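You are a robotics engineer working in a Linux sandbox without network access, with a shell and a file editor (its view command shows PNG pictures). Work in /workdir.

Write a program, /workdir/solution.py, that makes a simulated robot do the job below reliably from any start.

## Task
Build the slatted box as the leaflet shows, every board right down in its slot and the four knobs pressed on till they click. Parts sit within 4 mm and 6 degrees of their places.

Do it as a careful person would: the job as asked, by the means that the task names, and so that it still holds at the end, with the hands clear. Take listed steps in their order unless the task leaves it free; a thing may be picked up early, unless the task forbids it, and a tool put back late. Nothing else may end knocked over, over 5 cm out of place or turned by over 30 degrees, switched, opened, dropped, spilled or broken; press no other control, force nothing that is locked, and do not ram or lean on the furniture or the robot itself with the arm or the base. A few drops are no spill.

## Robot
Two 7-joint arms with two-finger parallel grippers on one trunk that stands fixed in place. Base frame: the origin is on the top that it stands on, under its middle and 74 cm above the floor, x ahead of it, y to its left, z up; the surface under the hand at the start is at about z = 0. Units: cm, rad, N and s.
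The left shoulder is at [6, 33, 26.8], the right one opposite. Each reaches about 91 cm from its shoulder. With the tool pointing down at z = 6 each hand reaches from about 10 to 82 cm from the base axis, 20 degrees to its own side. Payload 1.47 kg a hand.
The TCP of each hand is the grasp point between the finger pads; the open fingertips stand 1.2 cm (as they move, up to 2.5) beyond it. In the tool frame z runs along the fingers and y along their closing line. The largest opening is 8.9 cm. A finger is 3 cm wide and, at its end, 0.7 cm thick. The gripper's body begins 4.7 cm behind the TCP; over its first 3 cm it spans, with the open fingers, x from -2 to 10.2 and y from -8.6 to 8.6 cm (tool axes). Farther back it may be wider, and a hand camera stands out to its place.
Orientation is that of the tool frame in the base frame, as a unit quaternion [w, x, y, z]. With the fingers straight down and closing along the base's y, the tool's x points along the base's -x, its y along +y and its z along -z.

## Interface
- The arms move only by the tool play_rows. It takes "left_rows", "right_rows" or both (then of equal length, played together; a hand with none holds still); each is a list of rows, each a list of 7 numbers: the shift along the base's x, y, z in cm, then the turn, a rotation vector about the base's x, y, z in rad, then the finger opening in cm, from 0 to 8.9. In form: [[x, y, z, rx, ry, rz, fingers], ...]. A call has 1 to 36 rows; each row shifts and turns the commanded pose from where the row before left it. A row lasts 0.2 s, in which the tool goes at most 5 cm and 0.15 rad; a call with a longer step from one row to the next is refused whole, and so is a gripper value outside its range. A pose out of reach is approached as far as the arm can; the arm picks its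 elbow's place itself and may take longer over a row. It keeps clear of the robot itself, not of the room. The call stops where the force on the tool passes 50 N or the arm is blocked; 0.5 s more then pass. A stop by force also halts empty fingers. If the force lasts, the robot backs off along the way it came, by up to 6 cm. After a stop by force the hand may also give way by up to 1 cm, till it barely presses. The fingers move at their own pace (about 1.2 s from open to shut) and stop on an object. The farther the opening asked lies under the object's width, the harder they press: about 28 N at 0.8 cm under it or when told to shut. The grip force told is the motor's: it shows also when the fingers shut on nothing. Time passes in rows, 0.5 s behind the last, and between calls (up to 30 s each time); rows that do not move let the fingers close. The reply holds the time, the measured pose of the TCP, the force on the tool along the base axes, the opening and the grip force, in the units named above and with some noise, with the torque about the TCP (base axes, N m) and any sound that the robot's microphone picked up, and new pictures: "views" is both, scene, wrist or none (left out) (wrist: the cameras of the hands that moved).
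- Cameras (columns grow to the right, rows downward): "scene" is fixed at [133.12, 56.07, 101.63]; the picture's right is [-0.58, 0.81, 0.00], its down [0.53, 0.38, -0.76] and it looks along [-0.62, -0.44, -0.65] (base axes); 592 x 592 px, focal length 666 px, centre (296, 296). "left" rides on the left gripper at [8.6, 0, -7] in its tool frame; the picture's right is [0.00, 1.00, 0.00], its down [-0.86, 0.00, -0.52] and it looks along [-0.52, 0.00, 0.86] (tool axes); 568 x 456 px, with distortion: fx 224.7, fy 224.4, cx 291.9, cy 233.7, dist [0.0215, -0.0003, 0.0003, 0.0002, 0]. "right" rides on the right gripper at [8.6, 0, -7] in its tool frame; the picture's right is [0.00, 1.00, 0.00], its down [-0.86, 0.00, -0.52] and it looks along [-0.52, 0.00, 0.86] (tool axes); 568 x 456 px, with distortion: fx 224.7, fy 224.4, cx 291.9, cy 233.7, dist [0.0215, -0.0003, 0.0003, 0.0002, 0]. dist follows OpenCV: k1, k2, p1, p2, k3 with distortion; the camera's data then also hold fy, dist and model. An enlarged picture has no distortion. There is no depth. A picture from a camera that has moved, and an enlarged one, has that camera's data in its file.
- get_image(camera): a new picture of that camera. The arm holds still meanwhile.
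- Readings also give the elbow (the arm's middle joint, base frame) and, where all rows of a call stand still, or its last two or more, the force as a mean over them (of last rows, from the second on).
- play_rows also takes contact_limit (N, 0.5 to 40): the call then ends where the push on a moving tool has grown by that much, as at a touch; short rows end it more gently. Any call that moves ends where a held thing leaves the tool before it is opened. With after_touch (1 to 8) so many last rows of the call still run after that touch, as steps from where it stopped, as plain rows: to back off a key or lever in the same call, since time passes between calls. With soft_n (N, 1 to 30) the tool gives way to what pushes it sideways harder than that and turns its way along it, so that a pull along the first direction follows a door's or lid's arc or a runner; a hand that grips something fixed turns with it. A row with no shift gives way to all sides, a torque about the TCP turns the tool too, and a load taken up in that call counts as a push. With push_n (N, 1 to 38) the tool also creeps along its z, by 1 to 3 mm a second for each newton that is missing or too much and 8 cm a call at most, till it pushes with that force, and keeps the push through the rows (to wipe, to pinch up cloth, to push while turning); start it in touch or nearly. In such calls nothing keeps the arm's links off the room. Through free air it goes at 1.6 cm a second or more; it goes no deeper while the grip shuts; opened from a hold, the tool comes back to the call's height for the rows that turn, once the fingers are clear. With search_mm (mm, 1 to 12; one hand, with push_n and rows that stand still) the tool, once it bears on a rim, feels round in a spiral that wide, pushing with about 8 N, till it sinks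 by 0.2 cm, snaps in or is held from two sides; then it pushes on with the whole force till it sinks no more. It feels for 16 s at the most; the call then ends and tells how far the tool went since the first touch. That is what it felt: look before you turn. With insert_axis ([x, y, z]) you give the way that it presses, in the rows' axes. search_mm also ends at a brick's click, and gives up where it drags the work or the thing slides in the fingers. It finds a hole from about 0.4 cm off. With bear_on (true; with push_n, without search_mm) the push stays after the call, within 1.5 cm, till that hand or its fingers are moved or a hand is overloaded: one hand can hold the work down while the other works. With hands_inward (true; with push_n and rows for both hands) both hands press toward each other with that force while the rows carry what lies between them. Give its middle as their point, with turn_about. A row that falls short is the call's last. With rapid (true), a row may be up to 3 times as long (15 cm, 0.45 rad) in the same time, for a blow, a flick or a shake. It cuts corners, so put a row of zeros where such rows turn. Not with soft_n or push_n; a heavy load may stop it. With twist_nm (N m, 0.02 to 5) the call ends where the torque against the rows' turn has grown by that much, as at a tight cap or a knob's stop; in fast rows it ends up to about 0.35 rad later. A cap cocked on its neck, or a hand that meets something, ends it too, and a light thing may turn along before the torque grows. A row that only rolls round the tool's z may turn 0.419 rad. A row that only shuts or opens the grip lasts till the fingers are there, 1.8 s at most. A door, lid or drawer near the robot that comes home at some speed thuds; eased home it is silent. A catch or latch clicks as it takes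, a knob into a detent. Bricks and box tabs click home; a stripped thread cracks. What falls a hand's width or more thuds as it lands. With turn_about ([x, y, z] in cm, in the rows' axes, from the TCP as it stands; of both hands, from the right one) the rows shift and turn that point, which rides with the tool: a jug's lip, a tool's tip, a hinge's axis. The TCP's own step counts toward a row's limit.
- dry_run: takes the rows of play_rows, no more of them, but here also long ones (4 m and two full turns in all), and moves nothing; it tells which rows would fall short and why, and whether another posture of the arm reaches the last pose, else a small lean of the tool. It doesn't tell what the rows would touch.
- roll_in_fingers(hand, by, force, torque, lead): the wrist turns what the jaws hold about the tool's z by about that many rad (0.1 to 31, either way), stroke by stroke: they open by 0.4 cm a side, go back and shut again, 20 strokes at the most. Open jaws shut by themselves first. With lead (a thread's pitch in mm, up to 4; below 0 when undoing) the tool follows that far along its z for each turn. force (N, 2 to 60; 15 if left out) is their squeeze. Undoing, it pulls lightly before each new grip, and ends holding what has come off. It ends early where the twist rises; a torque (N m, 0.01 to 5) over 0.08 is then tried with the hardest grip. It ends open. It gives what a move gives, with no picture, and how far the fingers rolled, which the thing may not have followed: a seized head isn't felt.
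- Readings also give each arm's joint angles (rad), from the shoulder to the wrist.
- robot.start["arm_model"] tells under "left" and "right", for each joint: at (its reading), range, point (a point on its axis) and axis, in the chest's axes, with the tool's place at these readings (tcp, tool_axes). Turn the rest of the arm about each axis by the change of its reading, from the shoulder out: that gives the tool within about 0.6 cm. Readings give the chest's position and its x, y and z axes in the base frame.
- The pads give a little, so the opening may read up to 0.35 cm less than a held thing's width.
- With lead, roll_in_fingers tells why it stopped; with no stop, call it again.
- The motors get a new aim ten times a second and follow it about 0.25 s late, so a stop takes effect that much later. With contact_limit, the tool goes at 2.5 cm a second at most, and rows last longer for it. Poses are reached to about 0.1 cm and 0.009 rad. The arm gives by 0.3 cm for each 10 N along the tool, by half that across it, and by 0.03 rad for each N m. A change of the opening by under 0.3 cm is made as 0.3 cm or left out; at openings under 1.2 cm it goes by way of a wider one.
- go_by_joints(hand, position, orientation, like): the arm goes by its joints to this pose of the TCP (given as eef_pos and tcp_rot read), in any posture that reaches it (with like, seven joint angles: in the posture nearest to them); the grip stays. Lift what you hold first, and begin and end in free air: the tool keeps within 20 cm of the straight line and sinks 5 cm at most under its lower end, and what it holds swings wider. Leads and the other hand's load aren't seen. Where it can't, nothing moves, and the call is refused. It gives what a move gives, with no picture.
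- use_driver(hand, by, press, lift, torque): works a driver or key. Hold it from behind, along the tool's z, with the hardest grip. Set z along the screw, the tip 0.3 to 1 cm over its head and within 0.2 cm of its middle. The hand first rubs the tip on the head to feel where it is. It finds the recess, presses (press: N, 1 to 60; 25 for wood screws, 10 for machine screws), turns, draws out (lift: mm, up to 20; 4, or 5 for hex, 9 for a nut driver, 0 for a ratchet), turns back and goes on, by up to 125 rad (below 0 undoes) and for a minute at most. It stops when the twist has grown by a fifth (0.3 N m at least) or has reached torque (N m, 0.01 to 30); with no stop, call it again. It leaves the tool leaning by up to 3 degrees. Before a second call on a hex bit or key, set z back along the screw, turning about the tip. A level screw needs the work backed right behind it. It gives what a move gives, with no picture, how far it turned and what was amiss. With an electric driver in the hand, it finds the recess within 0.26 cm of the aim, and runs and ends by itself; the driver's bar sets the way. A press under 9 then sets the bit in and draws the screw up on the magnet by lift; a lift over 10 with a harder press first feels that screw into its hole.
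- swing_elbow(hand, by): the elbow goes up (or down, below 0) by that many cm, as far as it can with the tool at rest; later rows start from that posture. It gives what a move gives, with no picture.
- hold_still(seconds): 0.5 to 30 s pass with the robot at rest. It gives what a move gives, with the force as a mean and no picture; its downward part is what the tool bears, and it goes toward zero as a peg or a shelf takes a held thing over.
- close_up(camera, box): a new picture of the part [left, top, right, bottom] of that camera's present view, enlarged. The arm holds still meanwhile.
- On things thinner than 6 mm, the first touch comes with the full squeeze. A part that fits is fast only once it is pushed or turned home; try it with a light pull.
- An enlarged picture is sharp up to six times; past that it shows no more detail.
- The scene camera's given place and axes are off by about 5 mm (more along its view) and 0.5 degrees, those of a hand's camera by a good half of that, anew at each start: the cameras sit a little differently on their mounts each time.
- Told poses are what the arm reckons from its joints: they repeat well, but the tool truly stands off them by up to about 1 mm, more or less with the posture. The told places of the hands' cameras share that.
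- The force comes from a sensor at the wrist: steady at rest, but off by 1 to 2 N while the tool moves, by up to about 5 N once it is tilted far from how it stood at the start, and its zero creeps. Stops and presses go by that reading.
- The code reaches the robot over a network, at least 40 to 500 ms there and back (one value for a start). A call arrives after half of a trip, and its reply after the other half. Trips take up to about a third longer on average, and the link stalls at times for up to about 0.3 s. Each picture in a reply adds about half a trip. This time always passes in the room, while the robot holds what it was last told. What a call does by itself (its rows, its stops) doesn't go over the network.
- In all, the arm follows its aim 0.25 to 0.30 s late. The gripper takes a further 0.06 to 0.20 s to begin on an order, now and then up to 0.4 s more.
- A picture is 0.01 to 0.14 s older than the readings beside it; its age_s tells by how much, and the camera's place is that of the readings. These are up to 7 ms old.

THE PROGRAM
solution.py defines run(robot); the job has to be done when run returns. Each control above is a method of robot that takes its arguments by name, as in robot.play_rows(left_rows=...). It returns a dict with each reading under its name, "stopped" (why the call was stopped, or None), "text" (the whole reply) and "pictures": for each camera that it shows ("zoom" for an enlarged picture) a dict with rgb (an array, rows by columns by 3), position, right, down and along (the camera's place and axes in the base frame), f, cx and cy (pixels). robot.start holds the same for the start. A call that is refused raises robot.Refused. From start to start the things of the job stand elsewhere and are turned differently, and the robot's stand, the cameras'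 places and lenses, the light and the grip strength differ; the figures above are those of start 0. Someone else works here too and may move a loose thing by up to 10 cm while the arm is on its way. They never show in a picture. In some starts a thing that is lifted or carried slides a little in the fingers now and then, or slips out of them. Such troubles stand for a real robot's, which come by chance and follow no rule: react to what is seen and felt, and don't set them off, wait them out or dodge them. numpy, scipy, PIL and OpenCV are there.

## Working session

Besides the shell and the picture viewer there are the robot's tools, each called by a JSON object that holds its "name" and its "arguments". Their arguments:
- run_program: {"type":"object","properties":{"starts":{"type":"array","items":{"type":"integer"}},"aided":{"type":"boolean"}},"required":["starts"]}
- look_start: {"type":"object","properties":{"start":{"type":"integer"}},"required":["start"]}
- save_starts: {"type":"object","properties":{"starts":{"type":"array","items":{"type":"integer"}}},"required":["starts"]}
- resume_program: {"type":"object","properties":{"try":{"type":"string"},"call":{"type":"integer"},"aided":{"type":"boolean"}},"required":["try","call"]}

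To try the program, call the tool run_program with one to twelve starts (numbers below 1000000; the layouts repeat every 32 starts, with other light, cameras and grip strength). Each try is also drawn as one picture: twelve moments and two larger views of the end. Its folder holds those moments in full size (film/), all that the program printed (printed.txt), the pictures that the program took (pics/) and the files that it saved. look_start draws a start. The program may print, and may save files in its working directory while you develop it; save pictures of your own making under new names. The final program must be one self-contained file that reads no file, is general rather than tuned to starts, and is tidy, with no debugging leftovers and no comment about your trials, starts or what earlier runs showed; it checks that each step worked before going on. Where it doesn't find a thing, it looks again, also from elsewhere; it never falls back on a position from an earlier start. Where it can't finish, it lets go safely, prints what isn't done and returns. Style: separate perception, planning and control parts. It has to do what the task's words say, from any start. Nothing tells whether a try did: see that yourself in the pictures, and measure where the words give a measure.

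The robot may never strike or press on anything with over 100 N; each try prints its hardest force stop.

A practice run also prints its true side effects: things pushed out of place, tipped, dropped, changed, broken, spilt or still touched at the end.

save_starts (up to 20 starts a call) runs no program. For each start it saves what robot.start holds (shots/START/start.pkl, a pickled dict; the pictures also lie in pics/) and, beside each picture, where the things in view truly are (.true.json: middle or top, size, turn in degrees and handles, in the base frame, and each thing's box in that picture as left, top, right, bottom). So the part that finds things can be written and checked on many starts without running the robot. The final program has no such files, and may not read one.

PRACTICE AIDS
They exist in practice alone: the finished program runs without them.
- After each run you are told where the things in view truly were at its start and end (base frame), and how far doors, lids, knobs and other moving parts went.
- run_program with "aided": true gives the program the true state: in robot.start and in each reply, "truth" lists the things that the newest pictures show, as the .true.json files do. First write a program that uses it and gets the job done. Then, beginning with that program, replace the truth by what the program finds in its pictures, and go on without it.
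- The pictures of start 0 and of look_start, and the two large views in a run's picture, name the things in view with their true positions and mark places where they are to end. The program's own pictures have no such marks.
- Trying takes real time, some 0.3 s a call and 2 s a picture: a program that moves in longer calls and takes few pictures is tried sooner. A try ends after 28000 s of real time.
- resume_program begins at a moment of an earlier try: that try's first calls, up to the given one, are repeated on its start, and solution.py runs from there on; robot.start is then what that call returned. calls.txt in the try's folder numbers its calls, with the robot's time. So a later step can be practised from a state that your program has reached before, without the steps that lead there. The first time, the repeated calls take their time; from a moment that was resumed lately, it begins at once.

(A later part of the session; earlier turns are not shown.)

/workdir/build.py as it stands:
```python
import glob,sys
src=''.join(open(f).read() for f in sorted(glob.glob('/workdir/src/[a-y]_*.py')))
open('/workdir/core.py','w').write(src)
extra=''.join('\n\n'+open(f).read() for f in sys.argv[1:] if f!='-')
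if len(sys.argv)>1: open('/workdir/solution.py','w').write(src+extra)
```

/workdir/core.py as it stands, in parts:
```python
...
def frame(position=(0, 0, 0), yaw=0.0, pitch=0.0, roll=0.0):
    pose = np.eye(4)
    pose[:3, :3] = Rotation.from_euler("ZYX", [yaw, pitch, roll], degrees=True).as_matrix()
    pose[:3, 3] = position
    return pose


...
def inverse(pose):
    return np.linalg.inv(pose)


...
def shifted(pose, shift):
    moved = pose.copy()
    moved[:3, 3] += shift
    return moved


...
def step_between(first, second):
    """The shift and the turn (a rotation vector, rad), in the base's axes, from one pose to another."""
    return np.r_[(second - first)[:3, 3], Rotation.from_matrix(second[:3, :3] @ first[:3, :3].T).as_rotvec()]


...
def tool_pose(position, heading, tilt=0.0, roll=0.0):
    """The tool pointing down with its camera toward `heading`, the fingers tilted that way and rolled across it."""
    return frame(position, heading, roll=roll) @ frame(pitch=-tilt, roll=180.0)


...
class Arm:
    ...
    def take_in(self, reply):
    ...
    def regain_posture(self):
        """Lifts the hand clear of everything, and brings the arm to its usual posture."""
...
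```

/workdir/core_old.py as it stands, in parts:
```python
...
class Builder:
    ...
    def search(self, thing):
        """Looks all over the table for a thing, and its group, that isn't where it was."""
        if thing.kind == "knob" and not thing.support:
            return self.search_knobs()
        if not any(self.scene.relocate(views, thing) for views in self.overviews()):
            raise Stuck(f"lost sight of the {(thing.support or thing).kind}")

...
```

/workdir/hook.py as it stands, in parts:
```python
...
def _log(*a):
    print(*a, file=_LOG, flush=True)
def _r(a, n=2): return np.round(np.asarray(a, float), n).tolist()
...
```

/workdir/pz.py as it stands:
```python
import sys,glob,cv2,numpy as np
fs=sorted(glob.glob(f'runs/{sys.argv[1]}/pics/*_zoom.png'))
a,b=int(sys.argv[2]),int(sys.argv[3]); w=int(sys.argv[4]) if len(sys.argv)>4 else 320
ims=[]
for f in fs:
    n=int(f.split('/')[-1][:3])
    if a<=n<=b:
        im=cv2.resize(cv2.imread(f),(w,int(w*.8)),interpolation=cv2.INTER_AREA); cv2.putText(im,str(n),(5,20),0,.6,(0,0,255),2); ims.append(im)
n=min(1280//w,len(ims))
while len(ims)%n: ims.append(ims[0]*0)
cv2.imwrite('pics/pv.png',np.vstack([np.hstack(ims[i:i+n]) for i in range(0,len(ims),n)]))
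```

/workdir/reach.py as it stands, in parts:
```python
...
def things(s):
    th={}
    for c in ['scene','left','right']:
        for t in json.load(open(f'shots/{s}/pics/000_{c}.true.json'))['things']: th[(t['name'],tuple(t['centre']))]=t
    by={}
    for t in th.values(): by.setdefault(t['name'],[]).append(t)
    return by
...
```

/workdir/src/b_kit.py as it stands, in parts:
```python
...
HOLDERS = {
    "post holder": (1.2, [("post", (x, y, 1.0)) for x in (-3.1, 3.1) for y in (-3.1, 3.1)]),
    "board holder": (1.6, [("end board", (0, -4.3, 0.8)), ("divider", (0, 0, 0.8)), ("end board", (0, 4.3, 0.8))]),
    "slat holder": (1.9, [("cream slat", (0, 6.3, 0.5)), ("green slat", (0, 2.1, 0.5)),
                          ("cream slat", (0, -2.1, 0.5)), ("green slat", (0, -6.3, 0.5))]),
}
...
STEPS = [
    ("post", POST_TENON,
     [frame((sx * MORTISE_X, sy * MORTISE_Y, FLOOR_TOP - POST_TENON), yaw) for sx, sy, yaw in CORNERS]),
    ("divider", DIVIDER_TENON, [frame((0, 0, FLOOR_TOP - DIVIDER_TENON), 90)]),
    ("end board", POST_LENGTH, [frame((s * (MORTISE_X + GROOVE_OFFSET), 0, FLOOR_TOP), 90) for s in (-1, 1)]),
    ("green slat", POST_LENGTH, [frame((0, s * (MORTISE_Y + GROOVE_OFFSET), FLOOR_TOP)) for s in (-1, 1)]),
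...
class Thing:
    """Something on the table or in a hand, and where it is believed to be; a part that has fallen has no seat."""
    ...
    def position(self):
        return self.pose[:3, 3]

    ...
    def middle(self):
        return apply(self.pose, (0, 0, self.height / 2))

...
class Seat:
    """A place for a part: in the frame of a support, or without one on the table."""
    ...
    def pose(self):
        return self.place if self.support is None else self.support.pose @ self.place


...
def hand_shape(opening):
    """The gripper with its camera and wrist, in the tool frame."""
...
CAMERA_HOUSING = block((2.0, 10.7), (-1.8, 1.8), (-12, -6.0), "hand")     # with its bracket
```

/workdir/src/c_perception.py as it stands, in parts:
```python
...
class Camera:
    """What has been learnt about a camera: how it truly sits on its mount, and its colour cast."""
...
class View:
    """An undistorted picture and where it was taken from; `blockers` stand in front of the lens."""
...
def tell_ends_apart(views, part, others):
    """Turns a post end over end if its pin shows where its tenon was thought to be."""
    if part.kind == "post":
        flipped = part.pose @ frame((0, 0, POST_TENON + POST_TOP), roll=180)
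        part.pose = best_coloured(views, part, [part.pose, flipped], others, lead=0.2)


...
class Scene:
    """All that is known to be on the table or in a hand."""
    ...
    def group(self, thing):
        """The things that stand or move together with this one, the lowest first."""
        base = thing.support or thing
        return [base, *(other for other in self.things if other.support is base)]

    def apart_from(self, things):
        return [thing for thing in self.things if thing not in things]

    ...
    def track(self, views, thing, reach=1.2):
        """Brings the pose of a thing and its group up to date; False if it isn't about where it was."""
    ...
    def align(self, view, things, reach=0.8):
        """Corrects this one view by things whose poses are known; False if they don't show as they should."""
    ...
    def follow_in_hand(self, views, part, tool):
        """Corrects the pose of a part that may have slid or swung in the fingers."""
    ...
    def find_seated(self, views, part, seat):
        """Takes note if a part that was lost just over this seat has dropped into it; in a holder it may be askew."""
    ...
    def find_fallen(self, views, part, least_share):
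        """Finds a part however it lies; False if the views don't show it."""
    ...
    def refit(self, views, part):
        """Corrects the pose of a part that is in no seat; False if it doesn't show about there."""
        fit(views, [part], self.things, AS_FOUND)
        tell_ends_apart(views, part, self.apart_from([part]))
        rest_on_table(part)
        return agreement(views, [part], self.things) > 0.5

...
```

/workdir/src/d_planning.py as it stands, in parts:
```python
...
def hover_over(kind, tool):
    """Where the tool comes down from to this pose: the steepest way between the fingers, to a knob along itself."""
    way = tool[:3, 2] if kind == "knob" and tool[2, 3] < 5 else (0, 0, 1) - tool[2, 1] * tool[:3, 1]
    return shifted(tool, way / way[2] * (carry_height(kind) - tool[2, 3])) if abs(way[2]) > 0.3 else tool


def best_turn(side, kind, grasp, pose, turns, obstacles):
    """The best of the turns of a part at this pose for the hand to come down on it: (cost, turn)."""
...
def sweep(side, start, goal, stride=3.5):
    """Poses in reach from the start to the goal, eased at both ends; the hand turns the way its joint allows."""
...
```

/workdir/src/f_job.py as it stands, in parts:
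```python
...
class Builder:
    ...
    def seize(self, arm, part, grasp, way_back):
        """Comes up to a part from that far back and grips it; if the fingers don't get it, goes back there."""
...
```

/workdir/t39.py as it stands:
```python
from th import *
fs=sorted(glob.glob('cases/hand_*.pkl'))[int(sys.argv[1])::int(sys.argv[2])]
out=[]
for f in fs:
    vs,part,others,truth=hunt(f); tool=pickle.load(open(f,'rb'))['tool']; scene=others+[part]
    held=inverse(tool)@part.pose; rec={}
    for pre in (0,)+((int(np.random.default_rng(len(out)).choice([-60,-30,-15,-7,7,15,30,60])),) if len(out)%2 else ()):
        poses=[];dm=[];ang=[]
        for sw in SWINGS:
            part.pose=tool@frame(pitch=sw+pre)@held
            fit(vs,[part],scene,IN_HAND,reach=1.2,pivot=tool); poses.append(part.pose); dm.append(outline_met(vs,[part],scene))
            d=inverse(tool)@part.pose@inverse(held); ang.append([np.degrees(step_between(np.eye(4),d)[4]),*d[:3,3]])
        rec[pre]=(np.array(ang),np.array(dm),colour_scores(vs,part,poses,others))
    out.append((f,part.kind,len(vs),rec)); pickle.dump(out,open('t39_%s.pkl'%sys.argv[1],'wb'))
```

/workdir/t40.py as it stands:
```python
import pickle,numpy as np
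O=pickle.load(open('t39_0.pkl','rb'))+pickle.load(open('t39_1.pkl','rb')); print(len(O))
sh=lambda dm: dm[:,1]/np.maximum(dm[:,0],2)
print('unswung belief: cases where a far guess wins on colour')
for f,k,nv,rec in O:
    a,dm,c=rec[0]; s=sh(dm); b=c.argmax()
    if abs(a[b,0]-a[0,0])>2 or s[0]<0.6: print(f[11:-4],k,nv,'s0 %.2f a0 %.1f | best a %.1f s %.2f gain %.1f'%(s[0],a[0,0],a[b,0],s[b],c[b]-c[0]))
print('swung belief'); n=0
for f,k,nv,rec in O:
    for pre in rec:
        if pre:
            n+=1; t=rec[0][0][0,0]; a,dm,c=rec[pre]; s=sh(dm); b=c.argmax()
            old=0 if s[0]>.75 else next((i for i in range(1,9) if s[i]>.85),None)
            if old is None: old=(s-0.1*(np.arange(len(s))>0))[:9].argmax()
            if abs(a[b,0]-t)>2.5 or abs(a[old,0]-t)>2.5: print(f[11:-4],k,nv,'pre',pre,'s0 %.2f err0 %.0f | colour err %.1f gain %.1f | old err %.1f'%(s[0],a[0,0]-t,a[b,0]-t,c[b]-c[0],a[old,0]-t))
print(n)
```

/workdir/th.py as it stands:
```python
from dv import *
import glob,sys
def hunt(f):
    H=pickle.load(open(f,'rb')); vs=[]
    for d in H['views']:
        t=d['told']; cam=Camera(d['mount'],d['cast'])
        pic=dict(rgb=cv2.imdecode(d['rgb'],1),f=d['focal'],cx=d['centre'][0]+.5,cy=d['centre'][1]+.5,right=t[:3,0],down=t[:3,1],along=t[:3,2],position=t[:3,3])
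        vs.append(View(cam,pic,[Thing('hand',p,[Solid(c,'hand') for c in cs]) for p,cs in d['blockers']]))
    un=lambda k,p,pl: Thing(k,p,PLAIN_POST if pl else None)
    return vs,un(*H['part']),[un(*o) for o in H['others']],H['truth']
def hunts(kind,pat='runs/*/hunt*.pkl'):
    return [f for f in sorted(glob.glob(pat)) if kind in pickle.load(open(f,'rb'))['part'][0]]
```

```bash
cd /workdir && sleep 420; pkill -f t39.py; python t40.py | cut -c1-130 | grep -v -E "gain 0.[0-4]$" | awk 'NR==1||/colour err -?([3-9]|[0-9][0-9])\./||/best a/||/^[0-9]+$/'; python build.py; cat > t41.py <<'E'
from dv import *
import json
def load(run):
    R='runs/%s/pics/'%run
    def pic(n):
        c=json.load(open(R+n+'.json')); c['rgb']=cv2.imread(R+n+'.png')[:,:,::-1].copy(); return c
    cams={'left':Camera(np.eye(4)),'right':Camera(np.eye(4)),'scene':Camera(np.eye(4))}
    View(cams['left'],pic('005_zoom')).hue; View(cams['right'],pic('008_zoom')).hue; View(cams['scene'],pic('000_scene')).hue
    eye=np.eye(4); eye[:3,3]=(8.6,0,-7); a=np.radians(31.0); eye[:3,:3]=np.column_stack([(0,1,0),(-np.cos(a),0,-np.sin(a)),(-np.sin(a),0,np.cos(a))])
    def view(n,cam,op=0.7):
        v=View(cams[cam],pic('%03d_zoom'%n))
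        if cam!='scene': v.tool=v.told@inverse(eye); v.blockers=[Thing('hand',v.tool,hand_shape(op))]
        return v
    return view
view=load('023_start130')
fl=Thing('floor',frame((56.8,1.5,0),-45)); S=Scene(); S.things=[fl]
for kind,depth,places in STEPS[:4]:
    for p in places:
        t=Thing(kind,fl.pose@p,seat=Seat(kind,p,fl,depth,(0,)))
        if kind!='green slat' or t.position[1]>0: S.things.append(t)
for a in (268,294,320):
    near,far=view(a,'right'),view(a+1,'scene'); T=near.tool; far.blockers=[Thing('hand',T,[*hand_shape(0.7),CAMERA_HOUSING])]
    g=tool_pose((5.2,0,4.72),0); part=Thing('green slat',T@inverse(g)); S.things.append(part)
    S.track([near],fl); S.align(far,[t for t in S.group(fl)],2); t0=time.time()
    S.follow_in_hand([near,far],part,T); print(a,step_between(g,inverse(part.pose)@T).round(2),'%.1fs'%(time.time()-t0)); S.things.remove(part)
view=load('023_start132')
h=Thing('slat holder',frame((53.35,-38.28,0),58)); S=Scene(); d,sl=HOLDERS['slat holder']
S.things=[h]+[Thing(k,h.pose@frame(p),seat=Seat(k,frame(p),h,d,(0,180))) for k,p in sl]
part=S.things[2]; print(part.kind,part.position); seat=part.seat; S.things.remove(part)
vs=[view(293,'right',0),view(297,'right',0),view(298,'scene')]
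for v in vs: print(S.align(v,S.things,2),end=' ')
S.things.append(part); part.seat=None; part.pose=shifted(part.pose,(0,0,15)); print(S.find_seated(vs,part,seat),part.position)
fl=Thing('floor',frame((55.8,-2.8,0),87)); S=Scene(); S.things=[fl]
for ns in ((67,71,72),(75,76)):
  pass
import glob; print([f[-12:-9] for f in sorted(glob.glob('runs/023_start132/pics/0[5-7]*_zoom.png'))])
for ns in ((67,71,72),):
    pass
E
python t41.py; python pz.py 023_start132 56 80 256
```

```text
587
022_start79_056 post 2 s0 0.81 a0 -1.5 | best a 2.3 s 0.77 gain 1.1
022_start79_271 cream slat 2 s0 0.24 a0 -5.3 | best a 18.6 s 0.77 gain 62.8
022_start79_056 post 2 pre -30 s0 0.17 err0 -22 | colour err 4.1 gain 21.9 | old err -0.1
022_start81_240 cream slat 2 pre 60 s0 0.28 err0 57 | colour err 9.9 gain 15.3 | old err 3.3
020_start68_320 cream slat 2 pre -7 s0 0.73 err0 -1 | colour err -3.1 gain 0.1 | old err -0.6
293
268 [-0.07 -0.21  0.06 -0.   -0.02  0.  ] 1.3s
294 [-0.15 -0.21 -0.13 -0.   -0.01  0.  ] 1.3s
320 [-0.18 -0.21 -0.13 -0.   -0.    0.  ] 1.3s
green slat [ 51.569099   -37.16716955   0.5       ]
True True True True [ 52.08165457 -36.35389875   0.51848372]
['056', '062', '063', '067', '071', '072', '075', '076']
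```

View /workdir/pics/pv.png

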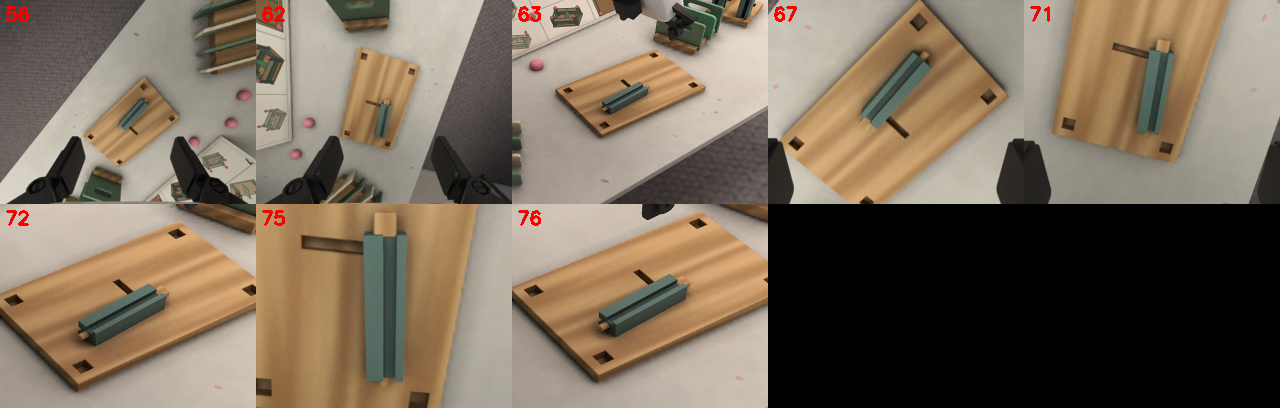

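```bash
cd /workdir && python - <<'E'
s=open('t41.py').read(); s=s[:s.index("view=load('023_start130')")]
s+='''
view=load('023_start132')
fl=Thing('floor',frame((55.8,-2.8,0),87)); S=Scene(); S.things=[fl]
part=Thing('post',frame((57,-5,10)))
vs=[view(67,'left',4.2),view(71,'left',4.2),view(72,'scene')]; v2=[view(75,'right',4.2),view(76,'scene')]
for v in vs+v2: print(S.align(v,[fl],2),end=' ')
S.things.append(part); print(S.find_fallen(vs,part,.65),part.middle.round(1),part.pose[:3,2].round(2))
for k in range(2):
    part.pose=part.pose@frame((0,0,11.8),roll=180*k) if k else part.pose
    print(S.refit(v2,part),part.pose[:3,2].round(2))
    part.pose=part.pose@frame((0,0,11.8),roll=180); tell_ends_apart(vs,part,[fl]); print(part.pose[:3,2].round(2))
'''
open('t42.py','w').write(s)
E
python t42.py; cat > t43.py <<'E'
from th import *
for f in sorted(glob.glob('cases/refit_*.pkl')):
    vs,part,others,truth=hunt(f)
    if part.kind!='post': continue
    S=Scene(); S.things=others+[part]; p0=part.pose; r=[]
    for k in (0,1):
        part.pose=p0@frame((0,0,11.8),roll=180) if k else p0
        r.append((S.refit(vs,part),round(float(part.pose[:3,2]@p0[:3,2]))))
    print(f,len(vs),r)
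E
python t43.py
```

```text
True True True True True True [58.4 -6.3  3.1] [ 0.04 -1.   -0.  ]
True [ 0.04 -1.   -0.  ]
[ 0.04 -1.   -0.  ]
True [ 0.04 -1.   -0.  ]
[ 0.04 -1.   -0.  ]
cases/refit_020_start68_120.pkl 2 [(np.True_, 1), (np.True_, 1)]
cases/refit_020_start68_132.pkl 3 [(np.True_, 1), (np.True_, 1)]
cases/refit_020_start69_066.pkl 2 [(np.True_, 1), (np.True_, 1)]
cases/refit_020_start69_079.pkl 3 [(np.True_, 1), (np.False_, -1)]
cases/refit_022_start83_065.pkl 2 [(np.True_, 1), (np.True_, 1)]
cases/refit_022_start84_081.pkl 2 [(np.True_, 1), (np.True_, 1)]
cases/refit_022_start84_094.pkl 3 [(np.True_, 1), (np.True_, 1)]
```

```bash
cd /workdir && rm core_old.py; cat > t44.py <<'E'
import glob,re
n=0
for d in sorted(glob.glob('runs/01[5-8]*/log.txt')+glob.glob('runs/02[02]*/log.txt')):
    L=open(d).read().split('\n'); n+=1; plan=''; fl=None; lastdrop=-99
    for i,l in enumerate(L):
        if l.startswith('PLAN'): plan=l
        if 'DROP' in l: lastdrop=i
        m=re.match(r'\s+fit floor.* at \[(.*?)\] (\S+)',l)
        if m: fl=m.groups()
        if l.startswith('EVENT') and 'left the tool' in l and i-lastdrop>4 and 'knob' in plan:
            nxt=[x for x in L[i:i+60] if 'find_fallen' in x or 'find_seated' in x]
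            mv=[x for x in L[i-3:i] if x.startswith(' #')]
            print(d[5:-8],re.search(r'\[.*?\]',l).group(),'from',re.findall(r'\[.*?\]',plan)[0][:11],'to',re.findall(r'\[.*?\]',plan)[1][:11],'|',mv and mv[-1].split(' g')[0].split(' ',4)[-1],'|',nxt and re.sub(r'.*knob','',nxt[0])[:42])
print(n)
E
python t44.py
```

```text
017_start2 [41.74, -5.7, 18.1] from [32.0, -36. to [45.0, 4.7, | 15x[12.99, 41.48, -0.01] | []
017_start36 [43.89, -27.55, 18.09] from [38.7, -31. to [61.4, -13. | 11x[22.71, 17.87, -0.03] | []
017_start36 [33.61, -44.45, 11.03] from [33.7, -44. to [61.4, -13. | 13x[0.0, 0.0, 15.3] | []
020_start68 [38.91, -27.56, 18.06] from [33.5, -44. to [50.1, 8.3, | 10x[8.28, 26.34, -0.03] |  -> True [33.7, -24.5, 1.4] lean 126  ERR(
020_start75 [59.2, -26.99, 18.05] from [45.2, -36. to [62.2, -25. | 8x[17.08, 11.74, -0.0] |  -> True [54.8, -28.0, 1.4] lean 113  ERR(
022_start79 [35.8, -21.98, 11.02] from [35.9, -21. to [62.4, -6.6 | 13x[0.0, 0.0, 15.33] |  -> True [34.3, -30.8, 1.2] lean 0  ERR(ow
022_start79 [29.1, -21.87, 17.99] from [29.2, -21. to [42.5, -14. | 13x[0.0, 0.0, 15.33] |  -> True [31.5, -18.8, 1.3] lean 149  ERR(
022_start81 [42.14, -12.45, 18.0] from [34.2, -34. to [48.4, 4.9, | 14x[14.29, 39.19, 0.03] |  -> True [40.4, -21.4, 1.4] lean 118  ERR(
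56
```

```bash
cd /workdir && cat > drop2.py <<'E'
# ---- development: lets parts fall on purpose during the lift or early in the carry, to practise the recovery
def _let_fall(arm, poses, k):
    poses = poses[:k + 4] + [poses[:k + 4][-1]] * 2
    wide = arm.load[1].width + 1.5
    rows = [[*step_between(a, b), 0.0 if i < k else wide] for i, (a, b) in enumerate(zip([arm.aim, *poses], poses))]
    _log('EVENT DROP', arm.load[0].kind, _r(poses[k][:3, 3], 0))
    arm.asked_opening = wide
    arm.take_in(arm.robot.play_rows(**{arm.side + '_rows': np.round(rows, 5).tolist()}))
_take0, _carry0 = Builder.take, Builder.carry_out
def _carry(self, transfer):
    _STATE['transfer'] = transfer; return _carry0(self, transfer)
def _take(self, arm, part, grasp):
    t, rng, due = _STATE['transfer'], _STATE['rng'], False
    if part.seat and _STATE['drops'].get(part.kind, 0) > 0:
        _STATE['drops'][part.kind] -= 1; due = _STATE['drops'][part.kind] == 0
    if due and rng.random() < 0.35:
        goal = part.pose @ grasp.pose; up = (hover_over(part.kind, goal) - goal)[:3, 3]
        if not self.seize(arm, part, grasp, up): raise Astray
        poses = sweep(arm.side, arm.aim, shifted(arm.aim, up), 1.5); _let_fall(arm, poses, int(rng.integers(1, len(poses) - 2)))
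    _take0(self, arm, part, grasp)
    if due:
        turn = best_turn(arm.side, part.kind, grasp, t.seat.pose, t.seat.turns, self.scene.apart_from([part]))[1]
        poses = sweep(arm.side, arm.aim, hover_over(part.kind, t.seat.pose @ frame(yaw=turn) @ grasp.pose), 3.5)
        _let_fall(arm, poses, int(rng.integers(0, 1 + int(0.5 * len(poses)))))
    if _STATE.get('regain') == part.kind and not t.second_grasp:
        _STATE['regain'] = None; arm.regain_posture()
Builder.take, Builder.carry_out = _take, _carry
_run1 = _run0
def _full(robot):
    _STATE['rng'] = rng = np.random.default_rng(int(robot.start['pictures']['scene']['rgb'].sum()))
    steps = [STEPS[i] for i in rng.choice(6, 2, replace=False, p=np.array([4, 1.5, 2, 2, 2, 3.5]) / 15)]
    _STATE['drops'] = {k: int(rng.integers(1, 1 + len(p))) for k, _, p in steps}
    _STATE['regain'] = STEPS[rng.integers(6)][0] if rng.random() < 0.4 else None
    _run1(robot)
_run0 = _full
E
python build.py hook.py drop2.py; python -c "import solution"; rm -rf src_v22; cp -r src src_v22
```

```text
(no output)
```

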